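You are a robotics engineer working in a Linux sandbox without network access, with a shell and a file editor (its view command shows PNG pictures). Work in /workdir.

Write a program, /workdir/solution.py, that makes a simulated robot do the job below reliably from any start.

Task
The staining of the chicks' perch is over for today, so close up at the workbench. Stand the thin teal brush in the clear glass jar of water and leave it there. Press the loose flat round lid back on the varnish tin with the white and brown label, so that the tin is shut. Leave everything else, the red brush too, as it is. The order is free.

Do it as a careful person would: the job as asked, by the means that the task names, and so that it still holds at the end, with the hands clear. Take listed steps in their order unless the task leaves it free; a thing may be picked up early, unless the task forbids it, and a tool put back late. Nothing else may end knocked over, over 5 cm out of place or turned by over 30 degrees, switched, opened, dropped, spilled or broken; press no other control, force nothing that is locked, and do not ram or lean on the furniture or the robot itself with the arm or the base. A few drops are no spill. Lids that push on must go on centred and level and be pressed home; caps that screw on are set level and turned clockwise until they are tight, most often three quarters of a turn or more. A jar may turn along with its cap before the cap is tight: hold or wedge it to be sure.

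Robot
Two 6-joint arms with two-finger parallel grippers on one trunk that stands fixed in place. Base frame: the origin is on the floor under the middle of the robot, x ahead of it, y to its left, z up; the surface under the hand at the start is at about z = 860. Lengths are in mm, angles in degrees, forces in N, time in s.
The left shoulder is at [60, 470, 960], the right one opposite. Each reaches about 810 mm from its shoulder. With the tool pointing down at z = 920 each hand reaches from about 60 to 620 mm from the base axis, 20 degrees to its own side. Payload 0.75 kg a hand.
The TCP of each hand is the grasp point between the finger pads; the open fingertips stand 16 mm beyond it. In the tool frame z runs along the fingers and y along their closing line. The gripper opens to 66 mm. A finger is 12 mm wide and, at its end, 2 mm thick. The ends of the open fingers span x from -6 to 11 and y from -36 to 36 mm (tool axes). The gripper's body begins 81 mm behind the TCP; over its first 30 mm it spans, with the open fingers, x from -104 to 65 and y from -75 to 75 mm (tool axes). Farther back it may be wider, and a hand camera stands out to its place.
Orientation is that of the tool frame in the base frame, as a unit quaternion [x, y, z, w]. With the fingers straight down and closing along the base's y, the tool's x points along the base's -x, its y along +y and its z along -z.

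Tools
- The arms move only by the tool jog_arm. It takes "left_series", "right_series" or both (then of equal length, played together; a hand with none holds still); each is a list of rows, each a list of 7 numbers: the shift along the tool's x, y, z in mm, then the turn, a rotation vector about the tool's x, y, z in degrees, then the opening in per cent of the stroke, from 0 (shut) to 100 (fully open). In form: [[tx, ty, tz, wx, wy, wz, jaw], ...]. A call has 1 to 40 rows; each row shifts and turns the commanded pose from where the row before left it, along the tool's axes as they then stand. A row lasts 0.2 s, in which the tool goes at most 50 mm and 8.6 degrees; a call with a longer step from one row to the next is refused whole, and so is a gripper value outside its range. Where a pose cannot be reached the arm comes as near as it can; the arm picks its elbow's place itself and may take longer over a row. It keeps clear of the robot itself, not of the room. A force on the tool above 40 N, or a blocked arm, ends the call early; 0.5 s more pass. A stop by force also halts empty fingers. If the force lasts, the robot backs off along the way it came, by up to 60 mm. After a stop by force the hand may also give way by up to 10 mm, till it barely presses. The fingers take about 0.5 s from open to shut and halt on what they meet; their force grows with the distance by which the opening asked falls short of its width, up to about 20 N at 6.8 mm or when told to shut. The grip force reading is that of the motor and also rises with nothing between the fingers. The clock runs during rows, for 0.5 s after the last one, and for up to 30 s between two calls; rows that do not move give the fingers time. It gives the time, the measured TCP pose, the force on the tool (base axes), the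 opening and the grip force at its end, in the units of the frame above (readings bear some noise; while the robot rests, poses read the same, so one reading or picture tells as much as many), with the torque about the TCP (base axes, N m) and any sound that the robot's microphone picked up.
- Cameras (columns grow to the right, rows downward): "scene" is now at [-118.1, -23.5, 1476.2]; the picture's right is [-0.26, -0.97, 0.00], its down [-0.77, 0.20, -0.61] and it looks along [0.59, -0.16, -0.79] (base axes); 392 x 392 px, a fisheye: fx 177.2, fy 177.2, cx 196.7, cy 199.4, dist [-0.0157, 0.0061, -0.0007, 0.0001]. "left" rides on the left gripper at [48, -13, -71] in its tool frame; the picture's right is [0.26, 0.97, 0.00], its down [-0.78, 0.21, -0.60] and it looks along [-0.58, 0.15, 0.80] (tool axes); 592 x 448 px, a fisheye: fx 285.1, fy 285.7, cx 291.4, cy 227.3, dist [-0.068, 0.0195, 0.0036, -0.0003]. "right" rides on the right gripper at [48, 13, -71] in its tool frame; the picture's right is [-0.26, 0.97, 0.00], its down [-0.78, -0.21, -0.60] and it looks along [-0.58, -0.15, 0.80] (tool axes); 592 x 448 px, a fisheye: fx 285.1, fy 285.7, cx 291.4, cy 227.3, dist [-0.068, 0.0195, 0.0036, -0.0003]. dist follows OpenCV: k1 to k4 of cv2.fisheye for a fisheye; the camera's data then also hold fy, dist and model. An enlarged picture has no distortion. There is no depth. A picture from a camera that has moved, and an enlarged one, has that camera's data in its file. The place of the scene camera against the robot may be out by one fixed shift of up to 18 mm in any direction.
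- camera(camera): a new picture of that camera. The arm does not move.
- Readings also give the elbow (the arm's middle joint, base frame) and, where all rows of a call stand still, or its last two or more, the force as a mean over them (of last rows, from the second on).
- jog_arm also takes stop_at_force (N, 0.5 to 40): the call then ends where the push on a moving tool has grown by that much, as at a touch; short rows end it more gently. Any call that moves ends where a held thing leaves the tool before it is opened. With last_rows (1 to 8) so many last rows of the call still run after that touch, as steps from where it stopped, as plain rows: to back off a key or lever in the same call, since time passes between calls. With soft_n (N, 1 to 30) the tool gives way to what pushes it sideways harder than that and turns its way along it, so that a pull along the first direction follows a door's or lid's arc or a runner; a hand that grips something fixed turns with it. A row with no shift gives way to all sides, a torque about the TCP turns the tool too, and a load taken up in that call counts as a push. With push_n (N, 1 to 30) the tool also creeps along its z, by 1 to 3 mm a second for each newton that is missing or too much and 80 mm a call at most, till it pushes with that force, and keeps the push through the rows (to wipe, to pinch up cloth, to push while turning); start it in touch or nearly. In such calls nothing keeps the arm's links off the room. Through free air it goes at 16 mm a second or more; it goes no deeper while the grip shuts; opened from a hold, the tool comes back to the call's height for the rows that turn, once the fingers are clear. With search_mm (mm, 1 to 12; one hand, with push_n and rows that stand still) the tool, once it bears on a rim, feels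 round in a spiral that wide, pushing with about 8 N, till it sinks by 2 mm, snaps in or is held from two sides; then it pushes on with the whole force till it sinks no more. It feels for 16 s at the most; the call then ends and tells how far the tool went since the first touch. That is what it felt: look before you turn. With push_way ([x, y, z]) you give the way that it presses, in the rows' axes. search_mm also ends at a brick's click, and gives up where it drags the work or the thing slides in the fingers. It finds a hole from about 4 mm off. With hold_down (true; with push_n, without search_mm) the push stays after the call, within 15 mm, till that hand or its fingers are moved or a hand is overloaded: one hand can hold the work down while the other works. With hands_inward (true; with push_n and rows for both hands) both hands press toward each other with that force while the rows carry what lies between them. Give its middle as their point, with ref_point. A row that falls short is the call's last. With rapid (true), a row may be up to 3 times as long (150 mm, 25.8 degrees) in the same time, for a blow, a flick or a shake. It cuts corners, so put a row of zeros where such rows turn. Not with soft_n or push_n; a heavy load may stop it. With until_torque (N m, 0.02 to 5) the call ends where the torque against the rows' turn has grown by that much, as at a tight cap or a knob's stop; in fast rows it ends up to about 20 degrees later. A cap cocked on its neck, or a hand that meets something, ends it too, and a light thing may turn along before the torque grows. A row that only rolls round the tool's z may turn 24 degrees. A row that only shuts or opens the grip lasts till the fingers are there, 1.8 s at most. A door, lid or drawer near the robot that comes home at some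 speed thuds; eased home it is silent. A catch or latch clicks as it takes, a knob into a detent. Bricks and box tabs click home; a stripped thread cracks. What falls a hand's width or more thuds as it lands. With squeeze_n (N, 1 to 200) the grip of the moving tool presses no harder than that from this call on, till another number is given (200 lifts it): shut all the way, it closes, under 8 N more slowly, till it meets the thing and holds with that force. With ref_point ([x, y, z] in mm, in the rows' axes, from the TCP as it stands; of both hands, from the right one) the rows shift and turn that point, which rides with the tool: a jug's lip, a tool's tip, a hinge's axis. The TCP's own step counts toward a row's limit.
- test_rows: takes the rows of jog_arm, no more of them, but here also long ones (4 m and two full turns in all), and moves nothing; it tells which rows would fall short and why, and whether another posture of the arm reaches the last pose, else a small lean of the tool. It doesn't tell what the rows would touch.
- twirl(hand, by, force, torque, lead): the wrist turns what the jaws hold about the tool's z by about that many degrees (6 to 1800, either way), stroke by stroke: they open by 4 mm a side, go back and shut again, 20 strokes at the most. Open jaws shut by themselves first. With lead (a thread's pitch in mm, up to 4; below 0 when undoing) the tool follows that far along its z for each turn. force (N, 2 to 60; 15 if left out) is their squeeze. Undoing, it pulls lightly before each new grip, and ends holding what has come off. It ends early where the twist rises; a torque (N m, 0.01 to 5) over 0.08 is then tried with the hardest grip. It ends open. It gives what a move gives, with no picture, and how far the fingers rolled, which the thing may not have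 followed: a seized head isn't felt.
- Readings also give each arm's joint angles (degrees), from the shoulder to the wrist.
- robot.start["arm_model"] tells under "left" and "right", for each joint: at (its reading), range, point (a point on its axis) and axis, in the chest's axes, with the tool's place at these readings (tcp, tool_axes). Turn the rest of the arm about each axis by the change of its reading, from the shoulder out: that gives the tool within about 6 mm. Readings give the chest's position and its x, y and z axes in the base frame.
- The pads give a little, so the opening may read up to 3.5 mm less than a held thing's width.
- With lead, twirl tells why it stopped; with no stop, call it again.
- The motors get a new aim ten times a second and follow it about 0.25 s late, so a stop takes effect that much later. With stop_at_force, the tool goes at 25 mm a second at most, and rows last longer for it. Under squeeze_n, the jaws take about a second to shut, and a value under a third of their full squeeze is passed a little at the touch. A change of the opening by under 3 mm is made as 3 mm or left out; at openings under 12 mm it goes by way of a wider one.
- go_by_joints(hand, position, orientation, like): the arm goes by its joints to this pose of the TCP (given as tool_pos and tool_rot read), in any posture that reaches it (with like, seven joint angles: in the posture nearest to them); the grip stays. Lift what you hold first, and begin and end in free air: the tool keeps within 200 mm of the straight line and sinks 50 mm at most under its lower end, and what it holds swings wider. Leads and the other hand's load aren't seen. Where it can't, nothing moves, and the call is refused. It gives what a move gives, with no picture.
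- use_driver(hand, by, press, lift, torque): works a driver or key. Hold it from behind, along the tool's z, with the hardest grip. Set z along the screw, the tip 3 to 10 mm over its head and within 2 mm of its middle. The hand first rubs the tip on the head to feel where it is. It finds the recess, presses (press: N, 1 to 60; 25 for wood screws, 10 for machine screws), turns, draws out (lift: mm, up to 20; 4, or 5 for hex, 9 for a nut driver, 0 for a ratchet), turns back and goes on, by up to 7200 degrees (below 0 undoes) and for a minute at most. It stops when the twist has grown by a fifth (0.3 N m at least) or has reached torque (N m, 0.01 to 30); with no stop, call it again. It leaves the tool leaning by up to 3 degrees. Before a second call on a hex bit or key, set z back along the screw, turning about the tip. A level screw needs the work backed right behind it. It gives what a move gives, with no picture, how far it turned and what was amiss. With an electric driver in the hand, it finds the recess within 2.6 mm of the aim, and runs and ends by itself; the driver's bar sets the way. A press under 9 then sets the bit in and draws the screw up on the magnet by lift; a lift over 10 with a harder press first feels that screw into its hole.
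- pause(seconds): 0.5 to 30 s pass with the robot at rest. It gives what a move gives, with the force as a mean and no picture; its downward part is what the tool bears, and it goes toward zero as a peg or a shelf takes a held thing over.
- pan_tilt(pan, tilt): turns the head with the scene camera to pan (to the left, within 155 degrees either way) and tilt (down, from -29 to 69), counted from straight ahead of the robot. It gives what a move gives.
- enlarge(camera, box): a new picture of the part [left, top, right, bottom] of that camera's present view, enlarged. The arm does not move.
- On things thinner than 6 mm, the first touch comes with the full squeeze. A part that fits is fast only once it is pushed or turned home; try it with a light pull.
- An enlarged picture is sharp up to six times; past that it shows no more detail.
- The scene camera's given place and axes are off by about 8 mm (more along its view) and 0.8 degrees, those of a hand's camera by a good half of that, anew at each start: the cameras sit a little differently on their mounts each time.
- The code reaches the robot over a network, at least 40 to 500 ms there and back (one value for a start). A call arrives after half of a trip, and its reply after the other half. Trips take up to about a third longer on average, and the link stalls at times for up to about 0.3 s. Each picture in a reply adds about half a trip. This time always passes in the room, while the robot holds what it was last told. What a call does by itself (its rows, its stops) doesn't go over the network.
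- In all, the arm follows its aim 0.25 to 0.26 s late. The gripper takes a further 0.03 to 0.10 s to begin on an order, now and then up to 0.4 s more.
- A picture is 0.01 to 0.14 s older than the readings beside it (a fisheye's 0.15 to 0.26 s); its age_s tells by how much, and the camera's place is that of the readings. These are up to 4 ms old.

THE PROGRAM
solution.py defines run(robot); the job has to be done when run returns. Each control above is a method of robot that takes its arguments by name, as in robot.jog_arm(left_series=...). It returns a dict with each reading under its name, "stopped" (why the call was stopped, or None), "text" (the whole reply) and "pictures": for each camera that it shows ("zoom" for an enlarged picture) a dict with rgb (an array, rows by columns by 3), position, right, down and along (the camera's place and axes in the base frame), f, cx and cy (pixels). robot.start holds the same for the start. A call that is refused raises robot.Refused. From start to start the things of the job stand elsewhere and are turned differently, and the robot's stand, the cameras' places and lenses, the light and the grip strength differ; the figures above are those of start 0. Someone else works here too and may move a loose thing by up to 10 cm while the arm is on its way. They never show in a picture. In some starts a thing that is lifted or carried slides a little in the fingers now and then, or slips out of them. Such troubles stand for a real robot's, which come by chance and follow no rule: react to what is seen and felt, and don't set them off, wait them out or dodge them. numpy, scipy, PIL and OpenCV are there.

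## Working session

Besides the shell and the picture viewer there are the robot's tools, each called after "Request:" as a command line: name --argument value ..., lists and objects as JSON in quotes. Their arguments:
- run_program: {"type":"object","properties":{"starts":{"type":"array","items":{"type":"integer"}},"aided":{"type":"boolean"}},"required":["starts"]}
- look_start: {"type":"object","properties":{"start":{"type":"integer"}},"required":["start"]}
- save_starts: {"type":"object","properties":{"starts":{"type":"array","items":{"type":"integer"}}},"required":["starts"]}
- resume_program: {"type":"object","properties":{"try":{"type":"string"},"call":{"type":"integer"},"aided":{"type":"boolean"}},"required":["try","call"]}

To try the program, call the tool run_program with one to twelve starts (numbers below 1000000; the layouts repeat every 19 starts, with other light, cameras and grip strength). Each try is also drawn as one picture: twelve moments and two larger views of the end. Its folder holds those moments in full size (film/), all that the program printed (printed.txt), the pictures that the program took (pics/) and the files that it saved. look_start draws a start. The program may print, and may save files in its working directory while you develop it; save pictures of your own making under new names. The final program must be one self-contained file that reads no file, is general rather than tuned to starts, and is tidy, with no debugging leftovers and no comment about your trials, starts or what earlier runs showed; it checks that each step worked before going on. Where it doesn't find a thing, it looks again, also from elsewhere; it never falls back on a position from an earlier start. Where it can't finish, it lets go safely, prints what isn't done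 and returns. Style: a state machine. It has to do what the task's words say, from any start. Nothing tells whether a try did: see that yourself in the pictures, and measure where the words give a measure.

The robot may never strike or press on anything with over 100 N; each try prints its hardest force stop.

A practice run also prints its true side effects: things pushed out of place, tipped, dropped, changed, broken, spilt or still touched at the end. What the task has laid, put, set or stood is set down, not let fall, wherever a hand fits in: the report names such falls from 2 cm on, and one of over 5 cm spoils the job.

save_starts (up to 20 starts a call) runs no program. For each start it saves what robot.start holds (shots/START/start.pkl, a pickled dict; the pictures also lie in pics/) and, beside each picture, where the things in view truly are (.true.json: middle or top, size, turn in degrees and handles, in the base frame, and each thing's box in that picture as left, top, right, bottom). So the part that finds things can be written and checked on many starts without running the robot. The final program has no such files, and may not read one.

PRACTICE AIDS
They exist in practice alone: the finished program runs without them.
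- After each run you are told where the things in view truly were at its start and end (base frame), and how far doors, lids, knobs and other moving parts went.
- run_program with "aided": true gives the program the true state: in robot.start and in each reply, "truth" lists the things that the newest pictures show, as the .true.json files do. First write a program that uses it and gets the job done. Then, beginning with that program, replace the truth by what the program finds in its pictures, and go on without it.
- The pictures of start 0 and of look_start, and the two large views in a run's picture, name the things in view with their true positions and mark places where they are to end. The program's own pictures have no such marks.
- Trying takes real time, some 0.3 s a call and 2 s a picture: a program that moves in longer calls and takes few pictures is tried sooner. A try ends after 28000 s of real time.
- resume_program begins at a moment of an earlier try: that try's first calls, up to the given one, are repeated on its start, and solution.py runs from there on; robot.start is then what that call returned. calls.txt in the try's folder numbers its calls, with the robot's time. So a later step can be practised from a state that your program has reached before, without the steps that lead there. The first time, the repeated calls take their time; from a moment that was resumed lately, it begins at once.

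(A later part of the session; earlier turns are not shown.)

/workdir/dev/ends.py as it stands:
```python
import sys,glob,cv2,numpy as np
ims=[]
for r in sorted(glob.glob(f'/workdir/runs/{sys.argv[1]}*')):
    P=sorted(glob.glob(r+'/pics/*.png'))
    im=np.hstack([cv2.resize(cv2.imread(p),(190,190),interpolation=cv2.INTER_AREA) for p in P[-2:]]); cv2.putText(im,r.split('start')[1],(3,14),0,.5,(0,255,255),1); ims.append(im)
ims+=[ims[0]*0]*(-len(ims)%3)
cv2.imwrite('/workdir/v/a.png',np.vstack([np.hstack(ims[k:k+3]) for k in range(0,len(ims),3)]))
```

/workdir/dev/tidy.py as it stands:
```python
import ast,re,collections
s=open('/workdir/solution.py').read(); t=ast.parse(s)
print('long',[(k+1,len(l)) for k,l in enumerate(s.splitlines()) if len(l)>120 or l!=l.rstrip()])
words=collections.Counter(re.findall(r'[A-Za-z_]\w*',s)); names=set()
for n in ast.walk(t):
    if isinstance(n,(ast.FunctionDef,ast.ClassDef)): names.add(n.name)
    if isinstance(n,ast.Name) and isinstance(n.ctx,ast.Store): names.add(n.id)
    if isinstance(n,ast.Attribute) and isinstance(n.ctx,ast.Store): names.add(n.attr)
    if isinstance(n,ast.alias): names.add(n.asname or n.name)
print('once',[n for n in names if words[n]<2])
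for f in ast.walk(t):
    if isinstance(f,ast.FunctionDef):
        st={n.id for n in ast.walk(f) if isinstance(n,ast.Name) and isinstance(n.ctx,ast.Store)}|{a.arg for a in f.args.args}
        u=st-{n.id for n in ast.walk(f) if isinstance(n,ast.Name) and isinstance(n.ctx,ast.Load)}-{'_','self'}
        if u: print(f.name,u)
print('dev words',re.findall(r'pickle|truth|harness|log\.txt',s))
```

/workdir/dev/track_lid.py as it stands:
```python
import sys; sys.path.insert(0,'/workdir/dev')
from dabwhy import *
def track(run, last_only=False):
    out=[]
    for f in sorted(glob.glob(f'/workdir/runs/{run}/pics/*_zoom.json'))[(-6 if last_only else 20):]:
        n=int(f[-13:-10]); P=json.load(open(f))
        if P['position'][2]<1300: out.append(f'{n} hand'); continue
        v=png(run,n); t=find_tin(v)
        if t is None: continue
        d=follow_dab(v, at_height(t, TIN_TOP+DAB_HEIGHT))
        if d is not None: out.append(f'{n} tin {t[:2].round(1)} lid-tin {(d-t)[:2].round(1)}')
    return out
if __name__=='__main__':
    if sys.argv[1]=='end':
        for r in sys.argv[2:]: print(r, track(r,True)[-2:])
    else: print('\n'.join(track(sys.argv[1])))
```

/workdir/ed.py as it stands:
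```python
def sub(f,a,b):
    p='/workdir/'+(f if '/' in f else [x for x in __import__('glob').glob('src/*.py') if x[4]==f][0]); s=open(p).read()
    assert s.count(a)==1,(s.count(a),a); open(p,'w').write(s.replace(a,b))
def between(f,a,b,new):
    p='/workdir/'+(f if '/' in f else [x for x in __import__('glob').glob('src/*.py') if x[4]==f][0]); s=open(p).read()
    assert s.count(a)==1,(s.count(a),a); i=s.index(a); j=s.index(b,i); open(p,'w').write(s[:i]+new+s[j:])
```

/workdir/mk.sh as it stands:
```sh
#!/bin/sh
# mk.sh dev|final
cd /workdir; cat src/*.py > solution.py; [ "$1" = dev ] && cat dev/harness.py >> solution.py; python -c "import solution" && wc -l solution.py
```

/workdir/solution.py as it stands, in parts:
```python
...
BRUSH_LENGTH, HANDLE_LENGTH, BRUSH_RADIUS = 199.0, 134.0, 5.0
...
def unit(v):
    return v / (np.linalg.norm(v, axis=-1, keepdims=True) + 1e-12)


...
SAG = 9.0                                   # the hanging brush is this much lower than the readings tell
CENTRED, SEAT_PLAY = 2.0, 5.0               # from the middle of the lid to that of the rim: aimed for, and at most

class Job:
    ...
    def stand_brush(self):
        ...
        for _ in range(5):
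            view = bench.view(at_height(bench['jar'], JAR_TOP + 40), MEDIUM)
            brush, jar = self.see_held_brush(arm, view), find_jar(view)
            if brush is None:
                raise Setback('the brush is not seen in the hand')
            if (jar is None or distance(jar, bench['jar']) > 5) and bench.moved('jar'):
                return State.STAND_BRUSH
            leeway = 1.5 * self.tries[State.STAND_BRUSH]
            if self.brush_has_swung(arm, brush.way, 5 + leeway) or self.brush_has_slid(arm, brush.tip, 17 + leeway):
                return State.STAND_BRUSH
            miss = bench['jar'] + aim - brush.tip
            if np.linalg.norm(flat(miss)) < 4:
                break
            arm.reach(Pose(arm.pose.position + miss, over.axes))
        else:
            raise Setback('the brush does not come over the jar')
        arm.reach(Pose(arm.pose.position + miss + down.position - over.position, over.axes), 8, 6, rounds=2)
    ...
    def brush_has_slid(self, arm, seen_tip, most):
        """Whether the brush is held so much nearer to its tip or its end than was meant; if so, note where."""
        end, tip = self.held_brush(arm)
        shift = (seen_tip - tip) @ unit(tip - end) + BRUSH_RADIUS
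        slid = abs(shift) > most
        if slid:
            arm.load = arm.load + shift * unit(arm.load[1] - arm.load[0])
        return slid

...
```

```bash
cd /workdir && ./mk.sh final; for d in runs/072_*; do echo == $d; grep "^STATE\|FORCED\|slid \|^[a-z_]*: \|^END\|PLAN stand\|Done\|Not done" $d/log.txt | cut -c1-250 | sed 's/ z \[.*//' | tr '\n' ';' | sed 's/  */ /g'; echo; done
```

```text
1455 solution.py
== runs/072_start326
STATE survey;STATE take_brush;take_brush: the brush has been moved;STATE recover;STATE survey;STATE take_brush;FORCED [-2.4 26.9 0. ];STATE stand_brush; PLAN stand the brush in the jar left cost/room [3.0, 37.8]; slid -14 of 18.5; slid -14 of 18.5;STATE survey;Not done: the lid is not pressed home on the varnish tin.;END {'press_lid': 99, 'survey': 3, 'take_brush': 2, 'recover': 1, 'stand_brush': 1} {'br': [402, 74, 963, 85, 77, 864], 'jar': [414, 99, 915, -38, 0], 'tin': [424, -155, 918, 173, 0], 'lid': [290, -90, 862, -90, 0, 860]};
== runs/072_start327
STATE survey;STATE take_brush;FORCED [21.7 3.6 -0. ];STATE stand_brush; PLAN stand the brush in the jar left cost/room [7.5, 21.9]; slid 9 of 18.5; slid 10 of 18.5;STATE survey;Not done: the lid is not pressed home on the varnish tin.;END {'press_lid': 99, 'survey': 2, 'take_brush': 1, 'stand_brush': 1} {'br': [405, -2, 951, 70, 59, 864], 'jar': [408, 15, 915, 55, 0], 'tin': [431, -200, 918, 11, 0], 'lid': [290, -140, 862, -90, 0, 860]};
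== runs/072_start329
STATE survey;STATE take_brush;FORCED [-4.2 39.8 0. ];STATE stand_brush; PLAN stand the brush in the jar left cost/room [7.5, 22.3]; slid -27 of 18.5;STATE stand_brush; PLAN stand the brush in the jar left cost/room [57.5, 10.2]; slid -9 of 20.0; slid -8 of 20.0;STATE survey;Not done: the lid is not pressed home on the varnish tin.;END {'press_lid': 99, 'survey': 2, 'take_brush': 1, 'stand_brush': 2} {'br': [363, 7, 961, 86, 74, 864], 'jar': [371, 32, 915, -86, 0], 'tin': [427, -181, 918, -106, 0], 'lid': [290, -90, 862, -90, 0, 860]};
== runs/072_start340
STATE survey;STATE take_brush;take_brush: the brush has been moved;STATE recover;STATE survey;STATE take_brush;FORCED [ 2.5 54.9 0. ];STATE stand_brush; PLAN stand the brush in the jar right cost/room [22.4, 23.3]; slid -42 of 18.5;STATE stand_brush; PLAN stand the brush in the jar right cost/room [219.1, 10.3]; slid -12 of 20.0; slid -12 of 20.0;STATE survey;Not done: the lid is not pressed home on the varnish tin.;END {'press_lid': 99, 'survey': 3, 'take_brush': 2, 'recover': 1, 'stand_brush': 2} {'br': [410, 132, 952, -106, 60, 864], 'jar': [410, 113, 915, -168, 0], 'tin': [517, -257, 918, -22, 0], 'lid': [290, -190, 862, -90, 0, 860]};
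```

```bash
cd /workdir && python - <<'E'
from ed import *
sub('g', """        shift = (seen_tip - tip) @ unit(tip - end) + BRUSH_RADIUS
""", """        shift = ((seen_tip - tip) @ unit(tip - end) + BRUSH_RADIUS) / FORESHORTENING
""")
sub('g', "self.brush_has_slid(arm, brush.tip, 17 + leeway)", "self.brush_has_slid(arm, brush.tip, 23 + leeway)")
sub('g', """CENTRED, SEAT_PLAY =""", """FORESHORTENING = 0.7                        # the scene camera, looking down, sees this much of a shift along it
CENTRED, SEAT_PLAY =""")
E
./mk.sh final && python dev/tidy.py; cp solution.py dev/solution_073.txt; rm -rf /tmp/src_073; cp -r src /tmp/src_073
```

```text
1456 solution.py
long []
once ['__getitem__']
dev words []
```

Request:
run_program --starts '[400,401,402,403,404,405,406,407,408,409,410,411]'

```text
start 400: the program ran to its end; ended at 201 s after 197 calls; force stops 0; side effects: none; picture: runs/073_start400/film.png
truly, at the start (base frame, mm): teal brush middle [270.0, 246.0, 865.0], turned -134.0 degrees; water jar middle [423.0, 247.0, 915.0], turned 178.0 degrees; wood varnish tin middle [409.0, 37.0, 918.0], turned 165.0 degrees; open stain tin middle [550.0, -340.0, 918.0], turned -90.0 degrees; lid middle [290.0, -40.0, 862.0], turned -90.0 degrees; stain cup middle [560.0, 30.0, 896.0], turned -90.0 degrees; short perch rail middle [535.0, 460.0, 879.0], turned -89.0 degrees
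truly, at the end (base frame, mm): teal brush middle [418.0, 240.0, 964.0], turned 2.0 degrees; water jar middle [423.0, 247.0, 915.0], turned 178.0 degrees; wood varnish tin middle [410.0, 36.0, 918.0], turned 165.0 degrees; short perch rail middle [535.0, 460.0, 879.0], turned -89.0 degrees; open stain tin middle [550.0, -340.0, 918.0], turned -90.0 degrees; middle bench drawer middle [416.0, 370.0, 730.0], slid to 0.0 (shut 0.0, open 330.0)
truly, parts that move: middle bench drawer slides from 0 (shut) to 330 (open) mm: 0 at the start, 0 to 0 on the way, 0 at the end; right bench drawer slides from 0 (shut) to 330 (open) mm: 0 at the start, 0 to 0 on the way, 0 at the end
Done: the tin is shut and the teal brush stands in the jar.

start 401: the program ran to its end; ended at 241 s after 245 calls; force stops 0; side effects: none; picture: runs/073_start401/film.png
truly, at the start (base frame, mm): teal brush middle [256.0, 140.0, 865.0], turned 125.0 degrees; water jar middle [414.0, 111.0, 915.0], turned -163.0 degrees; wood varnish tin middle [457.0, -210.0, 918.0], turned -73.0 degrees; lid middle [290.0, -140.0, 862.0], turned -90.0 degrees; short perch rail middle [535.0, 360.0, 879.0], turned -89.0 degrees; stain cup middle [560.0, -70.0, 896.0], turned -90.0 degrees; open stain tin middle [550.0, -440.0, 918.0], turned -90.0 degrees; right bench drawer middle [416.0, -190.0, 730.0], slid to 0.0 (shut 0.0, open 330.0)
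truly, at the end (base frame, mm): teal brush middle [406.0, 86.0, 962.0], turned 83.0 degrees; water jar middle [414.0, 111.0, 915.0], turned -163.0 degrees; wood varnish tin middle [458.0, -210.0, 918.0], turned -73.0 degrees; open stain tin middle [550.0, -440.0, 918.0], turned -90.0 degrees; lid middle [458.0, -210.0, 979.0], turned -69.0 degrees; short perch rail middle [535.0, 360.0, 879.0], turned -89.0 degrees
truly, parts that move: right bench drawer slides from 0 (shut) to 330 (open) mm: 0 at the start, 0 to 0 on the way, 0 at the end; middle bench drawer slides from 0 (shut) to 330 (open) mm: 0 at the start, 0 to 0 on the way, 0 at the end
take_brush: the brush has been moved
Done: the tin is shut and the teal brush stands in the jar.

start 402: the program ran to its end; ended at 191 s after 191 calls; force stops 0; side effects: none; picture: runs/073_start402/film.png
truly, at the start (base frame, mm): teal brush middle [276.0, 166.0, 865.0], turned 94.0 degrees; water jar middle [414.0, 99.0, 915.0], turned -38.0 degrees; wood varnish tin middle [424.0, -155.0, 918.0], turned 173.0 degrees; lid middle [290.0, -90.0, 862.0], turned -90.0 degrees; stain cup middle [560.0, -20.0, 896.0], turned -90.0 degrees; open stain tin middle [550.0, -390.0, 918.0], turned -90.0 degrees; right bench drawer middle [416.0, -140.0, 730.0], slid to 0.0 (shut 0.0, open 330.0)
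truly, at the end (base frame, mm): teal brush middle [410.0, 73.0, 962.0], turned 81.0 degrees; water jar middle [414.0, 99.0, 915.0], turned -38.0 degrees; wood varnish tin middle [425.0, -155.0, 918.0], turned 174.0 degrees; open stain tin middle [550.0, -390.0, 918.0], turned -90.0 degrees; short perch rail middle [535.0, 410.0, 879.0], turned -89.0 degrees; lid middle [425.0, -155.0, 979.0], turned -68.0 degrees
truly, parts that move: right bench drawer slides from 0 (shut) to 330 (open) mm: 0 at the start, 0 to 0 on the way, 0 at the end; middle bench drawer slides from 0 (shut) to 330 (open) mm: 0 at the start, 0 to 0 on the way, 0 at the end
Done: the tin is shut and the teal brush stands in the jar.

start 403: the program ran to its end; ended at 206 s after 176 calls; force stops 0; side effects: none; picture: runs/073_start403/film.png
truly, at the start (base frame, mm): teal brush middle [339.0, 216.0, 865.0], turned -169.0 degrees; water jar middle [408.0, 15.0, 915.0], turned 55.0 degrees; wood varnish tin middle [431.0, -200.0, 918.0], turned 11.0 degrees; lid middle [290.0, -140.0, 862.0], turned -90.0 degrees; short perch rail middle [535.0, 360.0, 879.0], turned -89.0 degrees; stain cup middle [560.0, -70.0, 896.0], turned -90.0 degrees; open stain tin middle [550.0, -440.0, 918.0], turned -90.0 degrees; right bench drawer middle [416.0, -190.0, 730.0], slid to 0.0 (shut 0.0, open 330.0)
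truly, at the end (base frame, mm): teal brush middle [404.0, -12.0, 962.0], turned 82.0 degrees; water jar middle [408.0, 15.0, 915.0], turned 55.0 degrees; wood varnish tin middle [432.0, -200.0, 918.0], turned 12.0 degrees; lid middle [432.0, -200.0, 979.0], turned -71.0 degrees; open stain tin middle [550.0, -440.0, 918.0], turned -90.0 degrees; short perch rail middle [535.0, 360.0, 879.0], turned -89.0 degrees
truly, parts that move: right bench drawer slides from 0 (shut) to 330 (open) mm: 0 at the start, 0 to 0 on the way, 0 at the end; middle bench drawer slides from 0 (shut) to 330 (open) mm: 0 at the start, 0 to 0 on the way, 0 at the end
Done: the tin is shut and the teal brush stands in the jar.

start 404: the program ran to its end; ended at 211 s after 194 calls; force stops 0; side effects: none; picture: runs/073_start404/film.png
truly, at the start (base frame, mm): teal brush middle [265.0, 128.0, 865.0], turned -112.0 degrees; water jar middle [410.0, 153.0, 915.0], turned 66.0 degrees; wood varnish tin middle [492.0, -177.0, 918.0], turned -78.0 degrees; lid middle [290.0, -90.0, 862.0], turned -90.0 degrees; stain cup middle [560.0, -20.0, 896.0], turned -90.0 degrees
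truly, at the end (base frame, mm): teal brush middle [429.0, 135.0, 961.0], turned 118.0 degrees; water jar middle [410.0, 153.0, 915.0], turned 66.0 degrees; wood varnish tin middle [493.0, -177.0, 918.0], turned -78.0 degrees; open stain tin middle [550.0, -390.0, 918.0], turned -90.0 degrees; short perch rail middle [535.0, 410.0, 879.0], turned -89.0 degrees; lid middle [493.0, -177.0, 979.0], turned -70.0 degrees
truly, parts that move: right bench drawer slides from 0 (shut) to 330 (open) mm: 0 at the start, 0 to 0 on the way, 0 at the end; middle bench drawer slides from 0 (shut) to 330 (open) mm: 0 at the start, 0 to 0 on the way, 0 at the end
Done: the tin is shut and the teal brush stands in the jar.

start 405: the program ran to its end; ended at 305 s after 209 calls; force stops 0; side effects: none; picture: runs/073_start405/film.png
truly, at the start (base frame, mm): teal brush middle [441.0, 191.0, 865.0], turned 93.0 degrees; water jar middle [371.0, 32.0, 915.0], turned -86.0 degrees; wood varnish tin middle [427.0, -181.0, 918.0], turned -106.0 degrees; lid middle [290.0, -90.0, 862.0], turned -90.0 degrees; stain cup middle [560.0, -20.0, 896.0], turned -90.0 degrees; open stain tin middle [550.0, -390.0, 918.0], turned -90.0 degrees; right bench drawer middle [416.0, -140.0, 730.0], slid to 0.0 (shut 0.0, open 330.0)
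truly, at the end (base frame, mm): teal brush middle [362.0, 8.0, 960.0], turned 55.0 degrees; water jar middle [371.0, 32.0, 915.0], turned -86.0 degrees; wood varnish tin middle [428.0, -181.0, 918.0], turned -106.0 degrees; open stain tin middle [550.0, -390.0, 918.0], turned -90.0 degrees; lid middle [428.0, -181.0, 979.0], turned -70.0 degrees; short perch rail middle [535.0, 410.0, 879.0], turned -89.0 degrees
truly, parts that move: right bench drawer slides from 0 (shut) to 330 (open) mm: 0 at the start, 0 to 0 on the way, 0 at the end; middle bench drawer slides from 0 (shut) to 330 (open) mm: 0 at the start, 0 to 0 on the way, 0 at the end
stand_brush: go_by_joints was stopped: stopped (left hand): the held thing left the tool; the commanded pose is now the measured one
Done: the tin is shut and the teal brush stands in the jar.

start 406: the program ran to its end; ended at 262 s after 184 calls; force stops 0; side effects: none; picture: runs/073_start406/film.png
truly, at the start (base frame, mm): teal brush middle [286.0, 151.0, 865.0], turned -88.0 degrees; water jar middle [459.0, 30.0, 915.0], turned -149.0 degrees; wood varnish tin middle [478.0, -246.0, 918.0], turned -49.0 degrees; lid middle [340.0, -140.0, 862.0], turned -90.0 degrees; short perch rail middle [585.0, 360.0, 879.0], turned -89.0 degrees; stain cup middle [610.0, -70.0, 896.0], turned -90.0 degrees
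truly, at the end (base frame, mm): teal brush middle [453.0, 5.0, 961.0], turned 56.0 degrees; water jar middle [459.0, 30.0, 915.0], turned -149.0 degrees; wood varnish tin middle [479.0, -246.0, 918.0], turned -49.0 degrees; lid middle [479.0, -246.0, 979.0], turned -71.0 degrees; open stain tin middle [600.0, -440.0, 918.0], turned -90.0 degrees; short perch rail middle [585.0, 360.0, 879.0], turned -89.0 degrees
truly, parts that move: right bench drawer slides from 0 (shut) to 330 (open) mm: 0 at the start, 0 to 0 on the way, 0 at the end; middle bench drawer slides from 0 (shut) to 330 (open) mm: 0 at the start, 0 to 0 on the way, 0 at the end
Done: the tin is shut and the teal brush stands in the jar.

start 407: the program ran to its end; ended at 255 s after 187 calls; force stops 0; side effects: none; picture: runs/073_start407/film.png
truly, at the start (base frame, mm): teal brush middle [344.0, 323.0, 865.0], turned -15.0 degrees; water jar middle [399.0, 130.0, 915.0], turned -8.0 degrees; wood varnish tin middle [443.0, -14.0, 918.0], turned -177.0 degrees; lid middle [290.0, -40.0, 862.0], turned -90.0 degrees; stain cup middle [560.0, 30.0, 896.0], turned -90.0 degrees; right bench drawer middle [416.0, -90.0, 730.0], slid to 0.0 (shut 0.0, open 330.0); open stain tin middle [550.0, -340.0, 918.0], turned -90.0 degrees
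truly, at the end (base frame, mm): teal brush middle [400.0, 112.0, 952.0], turned 82.0 degrees; water jar middle [399.0, 130.0, 915.0], turned -8.0 degrees; wood varnish tin middle [444.0, -14.0, 918.0], turned -177.0 degrees; short perch rail middle [535.0, 460.0, 879.0], turned -89.0 degrees; open stain tin middle [550.0, -340.0, 918.0], turned -90.0 degrees; middle bench drawer middle [416.0, 370.0, 730.0], slid to 0.0 (shut 0.0, open 330.0)
truly, parts that move: right bench drawer slides from 0 (shut) to 330 (open) mm: 0 at the start, 0 to 0 on the way, 0 at the end; middle bench drawer slides from 0 (shut) to 330 (open) mm: 0 at the start, 0 to 0 on the way, 0 at the end
Done: the tin is shut and the teal brush stands in the jar.

start 408: the program ran to its end; ended at 206 s after 196 calls; force stops 0; side effects: none; picture: runs/073_start408/film.png
truly, at the start (base frame, mm): teal brush middle [386.0, 233.0, 865.0], turned 117.0 degrees; water jar middle [500.0, 150.0, 915.0], turned -90.0 degrees; wood varnish tin middle [465.0, -148.0, 918.0], turned -165.0 degrees; lid middle [340.0, -40.0, 862.0], turned -90.0 degrees; stain cup middle [610.0, 30.0, 896.0], turned -90.0 degrees
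truly, at the end (base frame, mm): teal brush middle [499.0, 169.0, 953.0], turned -114.0 degrees; water jar middle [500.0, 150.0, 915.0], turned -90.0 degrees; wood varnish tin middle [466.0, -148.0, 918.0], turned -165.0 degrees; short perch rail middle [585.0, 460.0, 879.0], turned -89.0 degrees; lid middle [466.0, -148.0, 979.0], turned -59.0 degrees; open stain tin middle [600.0, -340.0, 918.0], turned -90.0 degrees
truly, parts that move: right bench drawer slides from 0 (shut) to 330 (open) mm: 0 at the start, 0 to 0 on the way, 0 at the end; middle bench drawer slides from 0 (shut) to 330 (open) mm: 0 at the start, 0 to 0 on the way, 0 at the end
Done: the tin is shut and the teal brush stands in the jar.

start 409: the program ran to its end; ended at 240 s after 193 calls; force stops 0; side effects: none; picture: runs/073_start409/film.png
truly, at the start (base frame, mm): teal brush middle [323.0, 195.0, 865.0], turned 1.0 degrees; water jar middle [419.0, -13.0, 915.0], turned 96.0 degrees; wood varnish tin middle [468.0, -249.0, 918.0], turned -170.0 degrees; lid middle [290.0, -190.0, 862.0], turned -90.0 degrees; short perch rail middle [535.0, 310.0, 879.0], turned -89.0 degrees; stain cup middle [560.0, -120.0, 896.0], turned -90.0 degrees; right bench drawer middle [416.0, -240.0, 730.0], slid to 0.0 (shut 0.0, open 330.0)
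truly, at the end (base frame, mm): teal brush middle [407.0, -35.0, 960.0], turned 46.0 degrees; water jar middle [419.0, -13.0, 915.0], turned 96.0 degrees; wood varnish tin middle [469.0, -249.0, 918.0], turned -170.0 degrees; lid middle [469.0, -249.0, 979.0], turned -71.0 degrees; open stain tin middle [550.0, -490.0, 918.0], turned -90.0 degrees; short perch rail middle [535.0, 310.0, 879.0], turned -89.0 degrees
truly, parts that move: right bench drawer slides from 0 (shut) to 330 (open) mm: 0 at the start, 0 to 0 on the way, 0 at the end; middle bench drawer slides from 0 (shut) to 330 (open) mm: 0 at the start, 0 to 0 on the way, 0 at the end
Done: the tin is shut and the teal brush stands in the jar.

start 410: the program ran to its end; ended at 285 s after 186 calls; force stops 0; side effects: none; picture: runs/073_start410/film.png
truly, at the start (base frame, mm): teal brush middle [392.0, 205.0, 865.0], turned -127.0 degrees; water jar middle [371.0, 5.0, 915.0], turned -84.0 degrees; wood varnish tin middle [485.0, -208.0, 918.0], turned -148.0 degrees; lid middle [290.0, -140.0, 862.0], turned -90.0 degrees; short perch rail middle [535.0, 360.0, 879.0], turned -89.0 degrees; stain cup middle [560.0, -70.0, 896.0], turned -90.0 degrees
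truly, at the end (base frame, mm): teal brush middle [363.0, -20.0, 961.0], turned 73.0 degrees; water jar middle [371.0, 5.0, 915.0], turned -84.0 degrees; wood varnish tin middle [486.0, -208.0, 918.0], turned -148.0 degrees; open stain tin middle [550.0, -440.0, 918.0], turned -90.0 degrees; lid middle [486.0, -208.0, 979.0], turned -68.0 degrees; short perch rail middle [535.0, 360.0, 879.0], turned -89.0 degrees
truly, parts that move: right bench drawer slides from 0 (shut) to 330 (open) mm: 0 at the start, 0 to 0 on the way, 0 at the end; middle bench drawer slides from 0 (shut) to 330 (open) mm: 0 at the start, 0 to 0 on the way, 0 at the end
Done: the tin is shut and the teal brush stands in the jar.

start 411: the program ran to its end; ended at 257 s after 193 calls; force stops 0; side effects: none; picture: runs/073_start411/film.png
truly, at the start (base frame, mm): teal brush middle [359.0, 251.0, 865.0], turned -176.0 degrees; water jar middle [463.0, 129.0, 915.0], turned -123.0 degrees; wood varnish tin middle [510.0, -186.0, 918.0], turned -53.0 degrees; lid middle [340.0, -90.0, 862.0], turned -90.0 degrees; stain cup middle [610.0, -20.0, 896.0], turned -90.0 degrees; open stain tin middle [600.0, -390.0, 918.0], turned -90.0 degrees
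truly, at the end (base frame, mm): teal brush middle [458.0, 103.0, 961.0], turned 108.0 degrees; water jar middle [463.0, 129.0, 915.0], turned -123.0 degrees; wood varnish tin middle [511.0, -186.0, 918.0], turned -53.0 degrees; lid middle [511.0, -186.0, 979.0], turned -69.0 degrees; open stain tin middle [600.0, -390.0, 918.0], turned -90.0 degrees; short perch rail middle [585.0, 410.0, 879.0], turned -89.0 degrees
truly, parts that move: right bench drawer slides from 0 (shut) to 330 (open) mm: 0 at the start, 0 to 0 on the way, 0 at the end; middle bench drawer slides from 0 (shut) to 330 (open) mm: 0 at the start, 0 to 0 on the way, 0 at the end
Done: the tin is shut and the teal brush stands in the jar.
```

Request:
run_program --starts '[412,413,414,415,416,417,418,419,420,421,422,423]'

```text
start 412: the program ran to its end; ended at 238 s after 231 calls; force stops 0; side effects: none; picture: runs/074_start412/film.png
truly, at the start (base frame, mm): teal brush middle [318.0, 193.0, 865.0], turned 80.0 degrees; water jar middle [416.0, 9.0, 915.0], turned -157.0 degrees; wood varnish tin middle [418.0, -229.0, 918.0], turned 55.0 degrees; lid middle [290.0, -190.0, 862.0], turned -90.0 degrees; stain cup middle [560.0, -120.0, 896.0], turned -90.0 degrees; short perch rail middle [535.0, 310.0, 879.0], turned -89.0 degrees; right bench drawer middle [416.0, -240.0, 730.0], slid to 0.0 (shut 0.0, open 330.0)
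truly, at the end (base frame, mm): teal brush middle [418.0, -17.0, 962.0], turned 101.0 degrees; water jar middle [416.0, 9.0, 915.0], turned -157.0 degrees; wood varnish tin middle [419.0, -228.0, 918.0], turned 55.0 degrees; lid middle [419.0, -228.0, 979.0], turned -72.0 degrees; open stain tin middle [550.0, -490.0, 918.0], turned -90.0 degrees; short perch rail middle [535.0, 310.0, 879.0], turned -89.0 degrees
truly, parts that move: right bench drawer slides from 0 (shut) to 330 (open) mm: 0 at the start, 0 to 0 on the way, 0 at the end; middle bench drawer slides from 0 (shut) to 330 (open) mm: 0 at the start, 0 to 0 on the way, 0 at the end
take_brush: the brush has been moved
stand_brush: go_by_joints was stopped: stopped (left hand): the held thing left the tool; the commanded pose is now the measured one
Done: the tin is shut and the teal brush stands in the jar.

start 413: the program ran to its end; ended at 223 s after 210 calls; force stops 0; side effects: none; picture: runs/074_start413/film.png
truly, at the start (base frame, mm): teal brush middle [334.0, 332.0, 865.0], turned -173.0 degrees; water jar middle [410.0, 200.0, 915.0], turned -19.0 degrees; wood varnish tin middle [424.0, -183.0, 918.0], turned -140.0 degrees; lid middle [290.0, -90.0, 862.0], turned -90.0 degrees; stain cup middle [560.0, -20.0, 896.0], turned -90.0 degrees
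truly, at the end (base frame, mm): teal brush middle [407.0, 173.0, 962.0], turned 102.0 degrees; water jar middle [410.0, 200.0, 915.0], turned -19.0 degrees; wood varnish tin middle [425.0, -183.0, 918.0], turned -140.0 degrees; lid middle [425.0, -183.0, 979.0], turned -70.0 degrees; open stain tin middle [550.0, -390.0, 918.0], turned -90.0 degrees; short perch rail middle [535.0, 410.0, 879.0], turned -89.0 degrees
truly, parts that move: right bench drawer slides from 0 (shut) to 330 (open) mm: 0 at the start, 0 to 0 on the way, 0 at the end; middle bench drawer slides from 0 (shut) to 330 (open) mm: 0 at the start, 0 to 0 on the way, 0 at the end; left bench drawer slides from 0 (shut) to 330 (open) mm: 0 at the start, 0 to 0 on the way, 0 at the end
take_brush: the brush has been moved
Done: the tin is shut and the teal brush stands in the jar.

start 414: the program ran to its end; ended at 238 s after 225 calls; force stops 0; side effects: none; picture: runs/074_start414/film.png
truly, at the start (base frame, mm): teal brush middle [366.0, 21.0, 865.0], turned 167.0 degrees; water jar middle [456.0, 123.0, 915.0], turned 6.0 degrees; wood varnish tin middle [460.0, -138.0, 918.0], turned 176.0 degrees; lid middle [340.0, -140.0, 862.0], turned -90.0 degrees; stain cup middle [610.0, -70.0, 896.0], turned -90.0 degrees
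truly, at the end (base frame, mm): teal brush middle [456.0, 143.0, 955.0], turned -107.0 degrees; water jar middle [456.0, 123.0, 915.0], turned 6.0 degrees; wood varnish tin middle [461.0, -138.0, 918.0], turned 176.0 degrees; open stain tin middle [600.0, -440.0, 918.0], turned -90.0 degrees; lid middle [461.0, -138.0, 979.0], turned -63.0 degrees; short perch rail middle [585.0, 360.0, 879.0], turned -89.0 degrees
truly, parts that move: right bench drawer slides from 0 (shut) to 330 (open) mm: 0 at the start, 0 to 0 on the way, 0 at the end; middle bench drawer slides from 0 (shut) to 330 (open) mm: 0 at the start, 0 to 0 on the way, 0 at the end
take_brush: jog_arm was stopped: stopped in row 5 (left hand): the held thing left the tool; the commanded pose is now the measured one
Done: the tin is shut and the teal brush stands in the jar.

start 415: the program ran to its end; ended at 252 s after 180 calls; force stops 0; side effects: none; picture: runs/074_start415/film.png
truly, at the start (base frame, mm): teal brush middle [367.0, 283.0, 865.0], turned 99.0 degrees; water jar middle [413.0, -6.0, 915.0], turned 172.0 degrees; wood varnish tin middle [496.0, -229.0, 918.0], turned 17.0 degrees; lid middle [290.0, -140.0, 862.0], turned -90.0 degrees; short perch rail middle [535.0, 360.0, 879.0], turned -89.0 degrees; stain cup middle [560.0, -70.0, 896.0], turned -90.0 degrees; open stain tin middle [550.0, -440.0, 918.0], turned -90.0 degrees; right bench drawer middle [416.0, -190.0, 730.0], slid to 0.0 (shut 0.0, open 330.0)
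truly, at the end (base frame, mm): teal brush middle [401.0, -30.0, 961.0], turned 80.0 degrees; water jar middle [413.0, -6.0, 915.0], turned 172.0 degrees; wood varnish tin middle [497.0, -229.0, 918.0], turned 18.0 degrees; open stain tin middle [550.0, -440.0, 918.0], turned -90.0 degrees; lid middle [497.0, -229.0, 979.0], turned -71.0 degrees; short perch rail middle [535.0, 360.0, 879.0], turned -89.0 degrees
truly, parts that move: right bench drawer slides from 0 (shut) to 330 (open) mm: 0 at the start, 0 to 0 on the way, 0 at the end; middle bench drawer slides from 0 (shut) to 330 (open) mm: 0 at the start, 0 to 0 on the way, 0 at the end
Done: the tin is shut and the teal brush stands in the jar.

start 416: the program ran to its end; ended at 217 s after 188 calls; force stops 0; side effects: none; picture: runs/074_start416/film.png
truly, at the start (base frame, mm): teal brush middle [255.0, -19.0, 865.0], turned 79.0 degrees; water jar middle [410.0, 114.0, 915.0], turned -167.0 degrees; wood varnish tin middle [517.0, -257.0, 918.0], turned -22.0 degrees; lid middle [290.0, -190.0, 862.0], turned -90.0 degrees; short perch rail middle [535.0, 310.0, 879.0], turned -89.0 degrees; open stain tin middle [550.0, -490.0, 918.0], turned -90.0 degrees; stain cup middle [560.0, -120.0, 896.0], turned -90.0 degrees; right bench drawer middle [416.0, -240.0, 730.0], slid to 0.0 (shut 0.0, open 330.0)
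truly, at the end (base frame, mm): teal brush middle [405.0, 89.0, 961.0], turned 94.0 degrees; water jar middle [410.0, 114.0, 915.0], turned -167.0 degrees; wood varnish tin middle [518.0, -257.0, 918.0], turned -21.0 degrees; open stain tin middle [550.0, -490.0, 918.0], turned -90.0 degrees; lid middle [518.0, -257.0, 979.0], turned -70.0 degrees; short perch rail middle [535.0, 310.0, 879.0], turned -89.0 degrees
truly, parts that move: right bench drawer slides from 0 (shut) to 330 (open) mm: 0 at the start, 0 to 0 on the way, 0 at the end; middle bench drawer slides from 0 (shut) to 330 (open) mm: 0 at the start, 0 to 0 on the way, 0 at the end
Done: the tin is shut and the teal brush stands in the jar.

start 417: the program ran to its end; ended at 221 s after 200 calls; force stops 0; side effects: none; picture: runs/074_start417/film.png
truly, at the start (base frame, mm): teal brush middle [301.0, 323.0, 865.0], turned 100.0 degrees; water jar middle [421.0, 156.0, 915.0], turned -71.0 degrees; wood varnish tin middle [424.0, -101.0, 918.0], turned 158.0 degrees; lid middle [290.0, -90.0, 862.0], turned -90.0 degrees; stain cup middle [560.0, -20.0, 896.0], turned -90.0 degrees; short perch rail middle [535.0, 410.0, 879.0], turned -89.0 degrees
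truly, at the end (base frame, mm): teal brush middle [422.0, 130.0, 962.0], turned 89.0 degrees; water jar middle [421.0, 156.0, 915.0], turned -71.0 degrees; wood varnish tin middle [425.0, -101.0, 918.0], turned 158.0 degrees; open stain tin middle [550.0, -390.0, 918.0], turned -90.0 degrees; short perch rail middle [535.0, 410.0, 879.0], turned -89.0 degrees; lid middle [425.0, -101.0, 979.0], turned -61.0 degrees
truly, parts that move: right bench drawer slides from 0 (shut) to 330 (open) mm: 0 at the start, 0 to 0 on the way, 0 at the end; middle bench drawer slides from 0 (shut) to 330 (open) mm: 0 at the start, 0 to 0 on the way, 0 at the end
Done: the tin is shut and the teal brush stands in the jar.

start 418: the program ran to its end; ended at 189 s after 182 calls; force stops 0; side effects: none; picture: runs/074_start418/film.png
truly, at the start (base frame, mm): teal brush middle [302.0, 244.0, 865.0], turned -90.0 degrees; water jar middle [415.0, 93.0, 915.0], turned 65.0 degrees; wood varnish tin middle [408.0, -257.0, 918.0], turned 91.0 degrees; lid middle [290.0, -140.0, 862.0], turned -90.0 degrees; stain cup middle [560.0, -70.0, 896.0], turned -90.0 degrees; open stain tin middle [550.0, -440.0, 918.0], turned -90.0 degrees; right bench drawer middle [416.0, -190.0, 730.0], slid to 0.0 (shut 0.0, open 330.0)
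truly, at the end (base frame, mm): teal brush middle [414.0, 67.0, 961.0], turned 69.0 degrees; water jar middle [415.0, 93.0, 915.0], turned 65.0 degrees; wood varnish tin middle [409.0, -257.0, 918.0], turned 91.0 degrees; lid middle [409.0, -257.0, 979.0], turned -80.0 degrees; open stain tin middle [550.0, -440.0, 918.0], turned -90.0 degrees; short perch rail middle [535.0, 360.0, 879.0], turned -89.0 degrees
truly, parts that move: right bench drawer slides from 0 (shut) to 330 (open) mm: 0 at the start, 0 to 0 on the way, 0 at the end; middle bench drawer slides from 0 (shut) to 330 (open) mm: 0 at the start, 0 to 0 on the way, 0 at the end
Done: the tin is shut and the teal brush stands in the jar.

start 419: the program ran to its end; ended at 346 s after 259 calls; force stops 0; side effects: none; picture: runs/074_start419/film.png
truly, at the start (base frame, mm): teal brush middle [270.0, 246.0, 865.0], turned -134.0 degrees; water jar middle [423.0, 247.0, 915.0], turned 178.0 degrees; wood varnish tin middle [409.0, 37.0, 918.0], turned 165.0 degrees; open stain tin middle [550.0, -340.0, 918.0], turned -90.0 degrees; short perch rail middle [535.0, 460.0, 879.0], turned -89.0 degrees; lid middle [290.0, -40.0, 862.0], turned -90.0 degrees; middle bench drawer middle [416.0, 370.0, 730.0], slid to 0.0 (shut 0.0, open 330.0)
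truly, at the end (base frame, mm): teal brush middle [428.0, 220.0, 963.0], turned 111.0 degrees; water jar middle [423.0, 247.0, 915.0], turned 178.0 degrees; wood varnish tin middle [410.0, 36.0, 918.0], turned 165.0 degrees; short perch rail middle [535.0, 460.0, 879.0], turned -89.0 degrees; open stain tin middle [550.0, -340.0, 918.0], turned -90.0 degrees; middle bench drawer middle [416.0, 370.0, 730.0], slid to 0.0 (shut 0.0, open 330.0)
truly, parts that move: middle bench drawer slides from 0 (shut) to 330 (open) mm: 0 at the start, 0 to 0 on the way, 0 at the end; right bench drawer slides from 0 (shut) to 330 (open) mm: 0 at the start, 0 to 0 on the way, 0 at the end
take_brush: the brush has been moved
Done: the tin is shut and the teal brush stands in the jar.

start 420: the program ran to its end; ended at 221 s after 217 calls; force stops 0; side effects: none; picture: runs/074_start420/film.png
truly, at the start (base frame, mm): teal brush middle [256.0, 140.0, 865.0], turned 125.0 degrees; water jar middle [414.0, 111.0, 915.0], turned -163.0 degrees; wood varnish tin middle [457.0, -210.0, 918.0], turned -73.0 degrees; lid middle [290.0, -140.0, 862.0], turned -90.0 degrees; stain cup middle [560.0, -70.0, 896.0], turned -90.0 degrees; short perch rail middle [535.0, 360.0, 879.0], turned -89.0 degrees; open stain tin middle [550.0, -440.0, 918.0], turned -90.0 degrees; right bench drawer middle [416.0, -190.0, 730.0], slid to 0.0 (shut 0.0, open 330.0)
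truly, at the end (base frame, mm): teal brush middle [403.0, 86.0, 962.0], turned 78.0 degrees; water jar middle [414.0, 111.0, 915.0], turned -163.0 degrees; wood varnish tin middle [458.0, -210.0, 918.0], turned -73.0 degrees; open stain tin middle [550.0, -440.0, 918.0], turned -90.0 degrees; lid middle [458.0, -210.0, 979.0], turned -73.0 degrees; short perch rail middle [535.0, 360.0, 879.0], turned -89.0 degrees
truly, parts that move: right bench drawer slides from 0 (shut) to 330 (open) mm: 0 at the start, 0 to 0 on the way, 0 at the end; middle bench drawer slides from 0 (shut) to 330 (open) mm: 0 at the start, 0 to 0 on the way, 0 at the end
stand_brush: go_by_joints was stopped: stopped (left hand): the held thing left the tool; the commanded pose is now the measured one
Done: the tin is shut and the teal brush stands in the jar.

start 421: the program ran to its end; ended at 250 s after 195 calls; force stops 0; side effects: none; picture: runs/074_start421/film.png
truly, at the start (base frame, mm): teal brush middle [276.0, 167.0, 865.0], turned 94.0 degrees; water jar middle [414.0, 99.0, 915.0], turned -38.0 degrees; wood varnish tin middle [424.0, -155.0, 918.0], turned 174.0 degrees; lid middle [290.0, -90.0, 862.0], turned -90.0 degrees; stain cup middle [560.0, -20.0, 896.0], turned -90.0 degrees
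truly, at the end (base frame, mm): teal brush middle [407.0, 74.0, 962.0], turned 87.0 degrees; water jar middle [414.0, 99.0, 915.0], turned -38.0 degrees; wood varnish tin middle [425.0, -155.0, 918.0], turned 174.0 degrees; open stain tin middle [550.0, -390.0, 918.0], turned -90.0 degrees; short perch rail middle [535.0, 410.0, 879.0], turned -89.0 degrees; lid middle [425.0, -155.0, 979.0], turned -67.0 degrees
truly, parts that move: right bench drawer slides from 0 (shut) to 330 (open) mm: 0 at the start, 0 to 0 on the way, 0 at the end; middle bench drawer slides from 0 (shut) to 330 (open) mm: 0 at the start, 0 to 0 on the way, 0 at the end
Done: the tin is shut and the teal brush stands in the jar.

start 422: the program ran to its end; ended at 219 s after 231 calls; force stops 0; side effects: none; picture: runs/074_start422/film.png
truly, at the start (base frame, mm): teal brush middle [339.0, 216.0, 865.0], turned -169.0 degrees; water jar middle [408.0, 15.0, 915.0], turned 55.0 degrees; wood varnish tin middle [431.0, -200.0, 918.0], turned 11.0 degrees; lid middle [290.0, -140.0, 862.0], turned -90.0 degrees; short perch rail middle [535.0, 360.0, 879.0], turned -89.0 degrees; stain cup middle [560.0, -70.0, 896.0], turned -90.0 degrees; open stain tin middle [550.0, -440.0, 918.0], turned -90.0 degrees; right bench drawer middle [416.0, -190.0, 730.0], slid to 0.0 (shut 0.0, open 330.0)
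truly, at the end (base frame, mm): teal brush middle [397.0, -9.0, 962.0], turned 78.0 degrees; water jar middle [408.0, 15.0, 915.0], turned 55.0 degrees; wood varnish tin middle [432.0, -200.0, 918.0], turned 12.0 degrees; lid middle [432.0, -200.0, 979.0], turned -71.0 degrees; open stain tin middle [550.0, -440.0, 918.0], turned -90.0 degrees; short perch rail middle [535.0, 360.0, 879.0], turned -89.0 degrees
truly, parts that move: right bench drawer slides from 0 (shut) to 330 (open) mm: 0 at the start, 0 to 0 on the way, 0 at the end; middle bench drawer slides from 0 (shut) to 330 (open) mm: 0 at the start, 0 to 0 on the way, 0 at the end; left bench drawer slides from 0 (shut) to 330 (open) mm: 0 at the start, 0 to 0 on the way, 0 at the end; drill chuck turns from 0 (shut) to 360 (open) degrees: 0 at the start, 0 to 0 on the way, 0 at the end
take_brush: the brush has been moved
stand_brush: the left hand is empty
recover: jog_arm was stopped: stopped in row 1 (left hand): the held thing left the tool; the commanded pose is now the measured one
Done: the tin is shut and the teal brush stands in the jar.

start 423: the program ran to its end; ended at 260 s after 224 calls; force stops 0; side effects: none; picture: runs/074_start423/film.png
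truly, at the start (base frame, mm): teal brush middle [265.0, 128.0, 865.0], turned -112.0 degrees; water jar middle [410.0, 153.0, 915.0], turned 66.0 degrees; wood varnish tin middle [492.0, -177.0, 918.0], turned -78.0 degrees; lid middle [290.0, -90.0, 862.0], turned -90.0 degrees; stain cup middle [560.0, -20.0, 896.0], turned -90.0 degrees; open stain tin middle [550.0, -390.0, 918.0], turned -90.0 degrees; right bench drawer middle [416.0, -140.0, 730.0], slid to 0.0 (shut 0.0, open 330.0)
truly, at the end (base frame, mm): teal brush middle [411.0, 127.0, 960.0], turned 82.0 degrees; water jar middle [410.0, 153.0, 915.0], turned 66.0 degrees; wood varnish tin middle [493.0, -177.0, 918.0], turned -78.0 degrees; open stain tin middle [550.0, -390.0, 918.0], turned -90.0 degrees; short perch rail middle [535.0, 410.0, 879.0], turned -89.0 degrees; lid middle [493.0, -177.0, 979.0], turned -58.0 degrees
truly, parts that move: right bench drawer slides from 0 (shut) to 330 (open) mm: 0 at the start, 0 to 0 on the way, 0 at the end; middle bench drawer slides from 0 (shut) to 330 (open) mm: 0 at the start, 0 to 0 on the way, 0 at the end
take_brush: the brush has been moved
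Done: the tin is shut and the teal brush stands in the jar.
```

```bash
cd /workdir; python dev/ends.py 073 && cp v/a.png v/b.png && python dev/ends.py 074; python dev/track_lid.py end 073_start400 073_start407 074_start419
```

```text
073_start400 ['222 tin [415.3  43.8] lid-tin [0.9 0.1]', '224 tin [414.8  43.6] lid-tin [1.  0.1]']
073_start407 ['219 tin [426.4 -23.7] lid-tin [ 0.7 -0. ]', '220 tin [427.5 -23.7] lid-tin [-0.3  0.1]']
074_start419 ['293 tin [413.9  40.7] lid-tin [ 1. -0.]', '295 tin [413.9  40.7] lid-tin [ 0.9 -0. ]']
```

View /workdir/v/b.png

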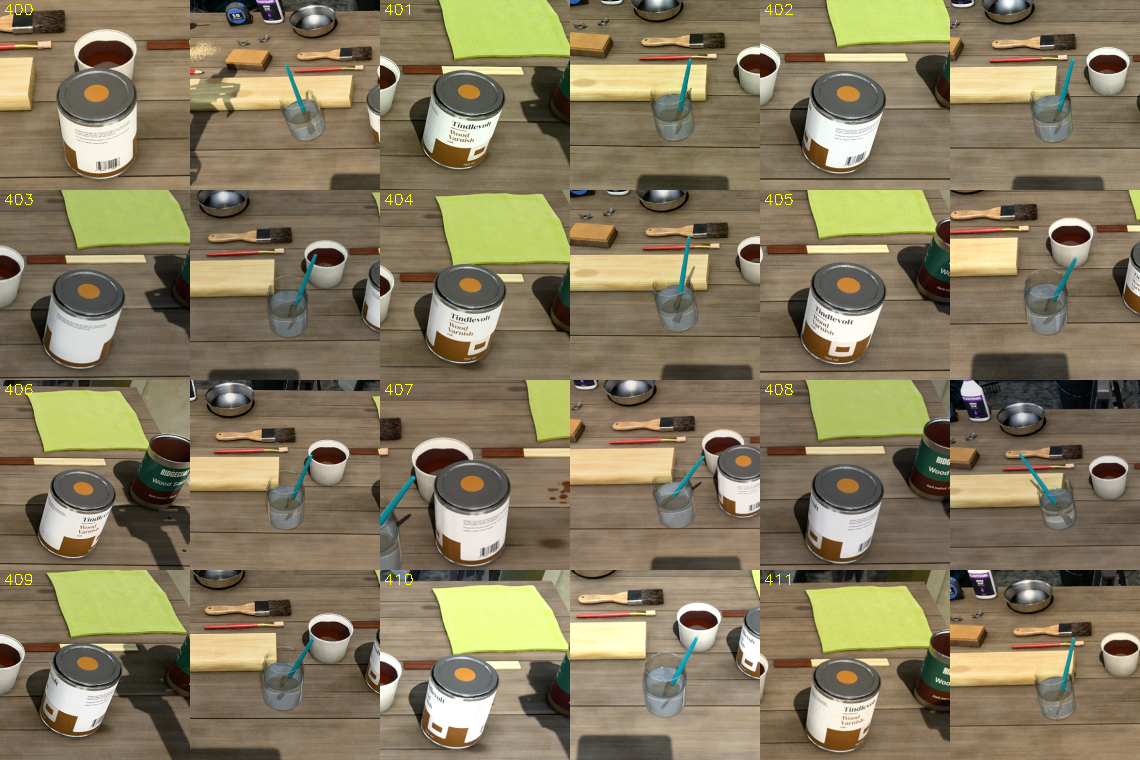

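View /workdir/v/a.png

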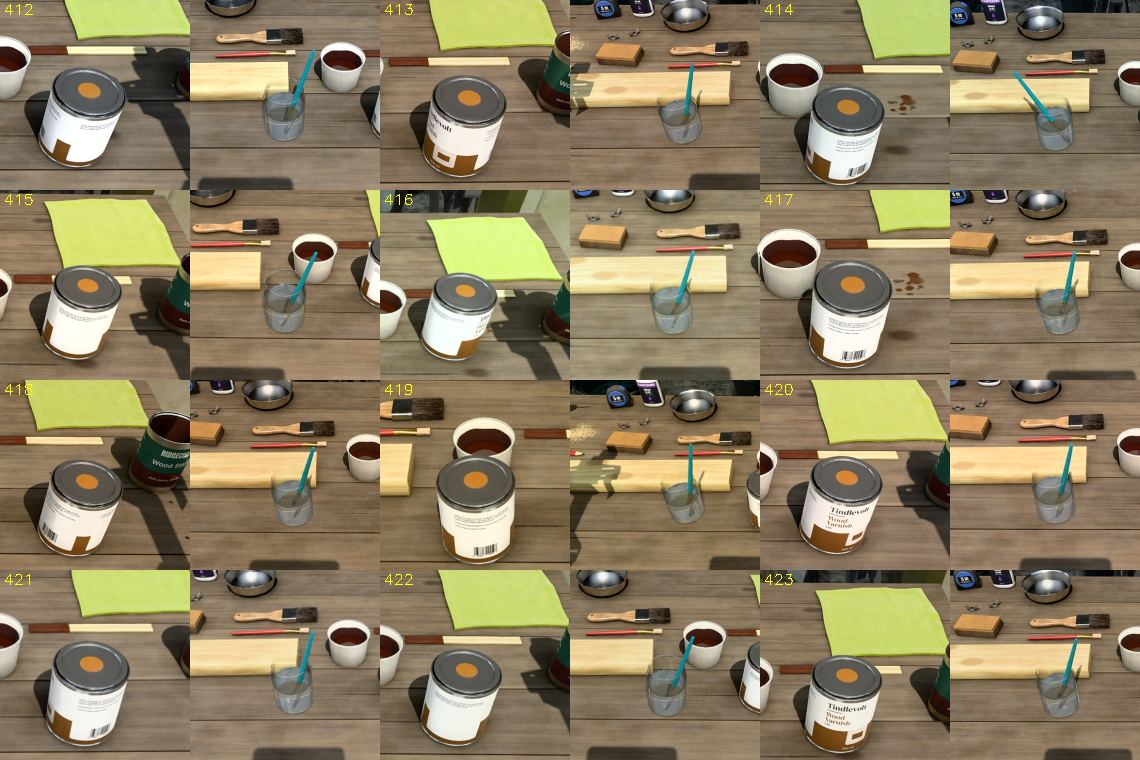

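```bash
cd /workdir && cmp solution.py runs/074_start423/solution.py && cmp solution.py runs/073_start400/solution.py && echo same; python dev/tidy.py; grep -n "^import\|^from\|pickle\|imread\|imwrite\|truth\|[^.f ]open(\| open(" solution.py; sed -n 1,14p solution.py
```

```text
same
long []
once ['__getitem__']
dev words []
8:from collections import Counter, namedtuple
9:from enum import Enum
10:from itertools import islice, product, takewhile
12:import cv2
13:import numpy as np
14:from scipy.ndimage import median_filter
15:from scipy.optimize import least_squares
16:from scipy.spatial.transform import Rotation
714:    def open(self, opening):
"""Close up at the workbench: shut the varnish tin and stand the teal brush in the water jar.

The lid is wider than the grip, so it is slid over the bench's edge, pinched there,
laid on the tin, slid to the middle of the rim and pressed until it snaps.
The brush is taken by its handle, turned bristles down and lowered into the jar.
Lengths are in mm and angles in degrees, in the robot's base frame.
"""
from collections import Counter, namedtuple
from enum import Enum
from itertools import islice, product, takewhile

import cv2
import numpy as np
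from scipy.ndimage import median_filter
```

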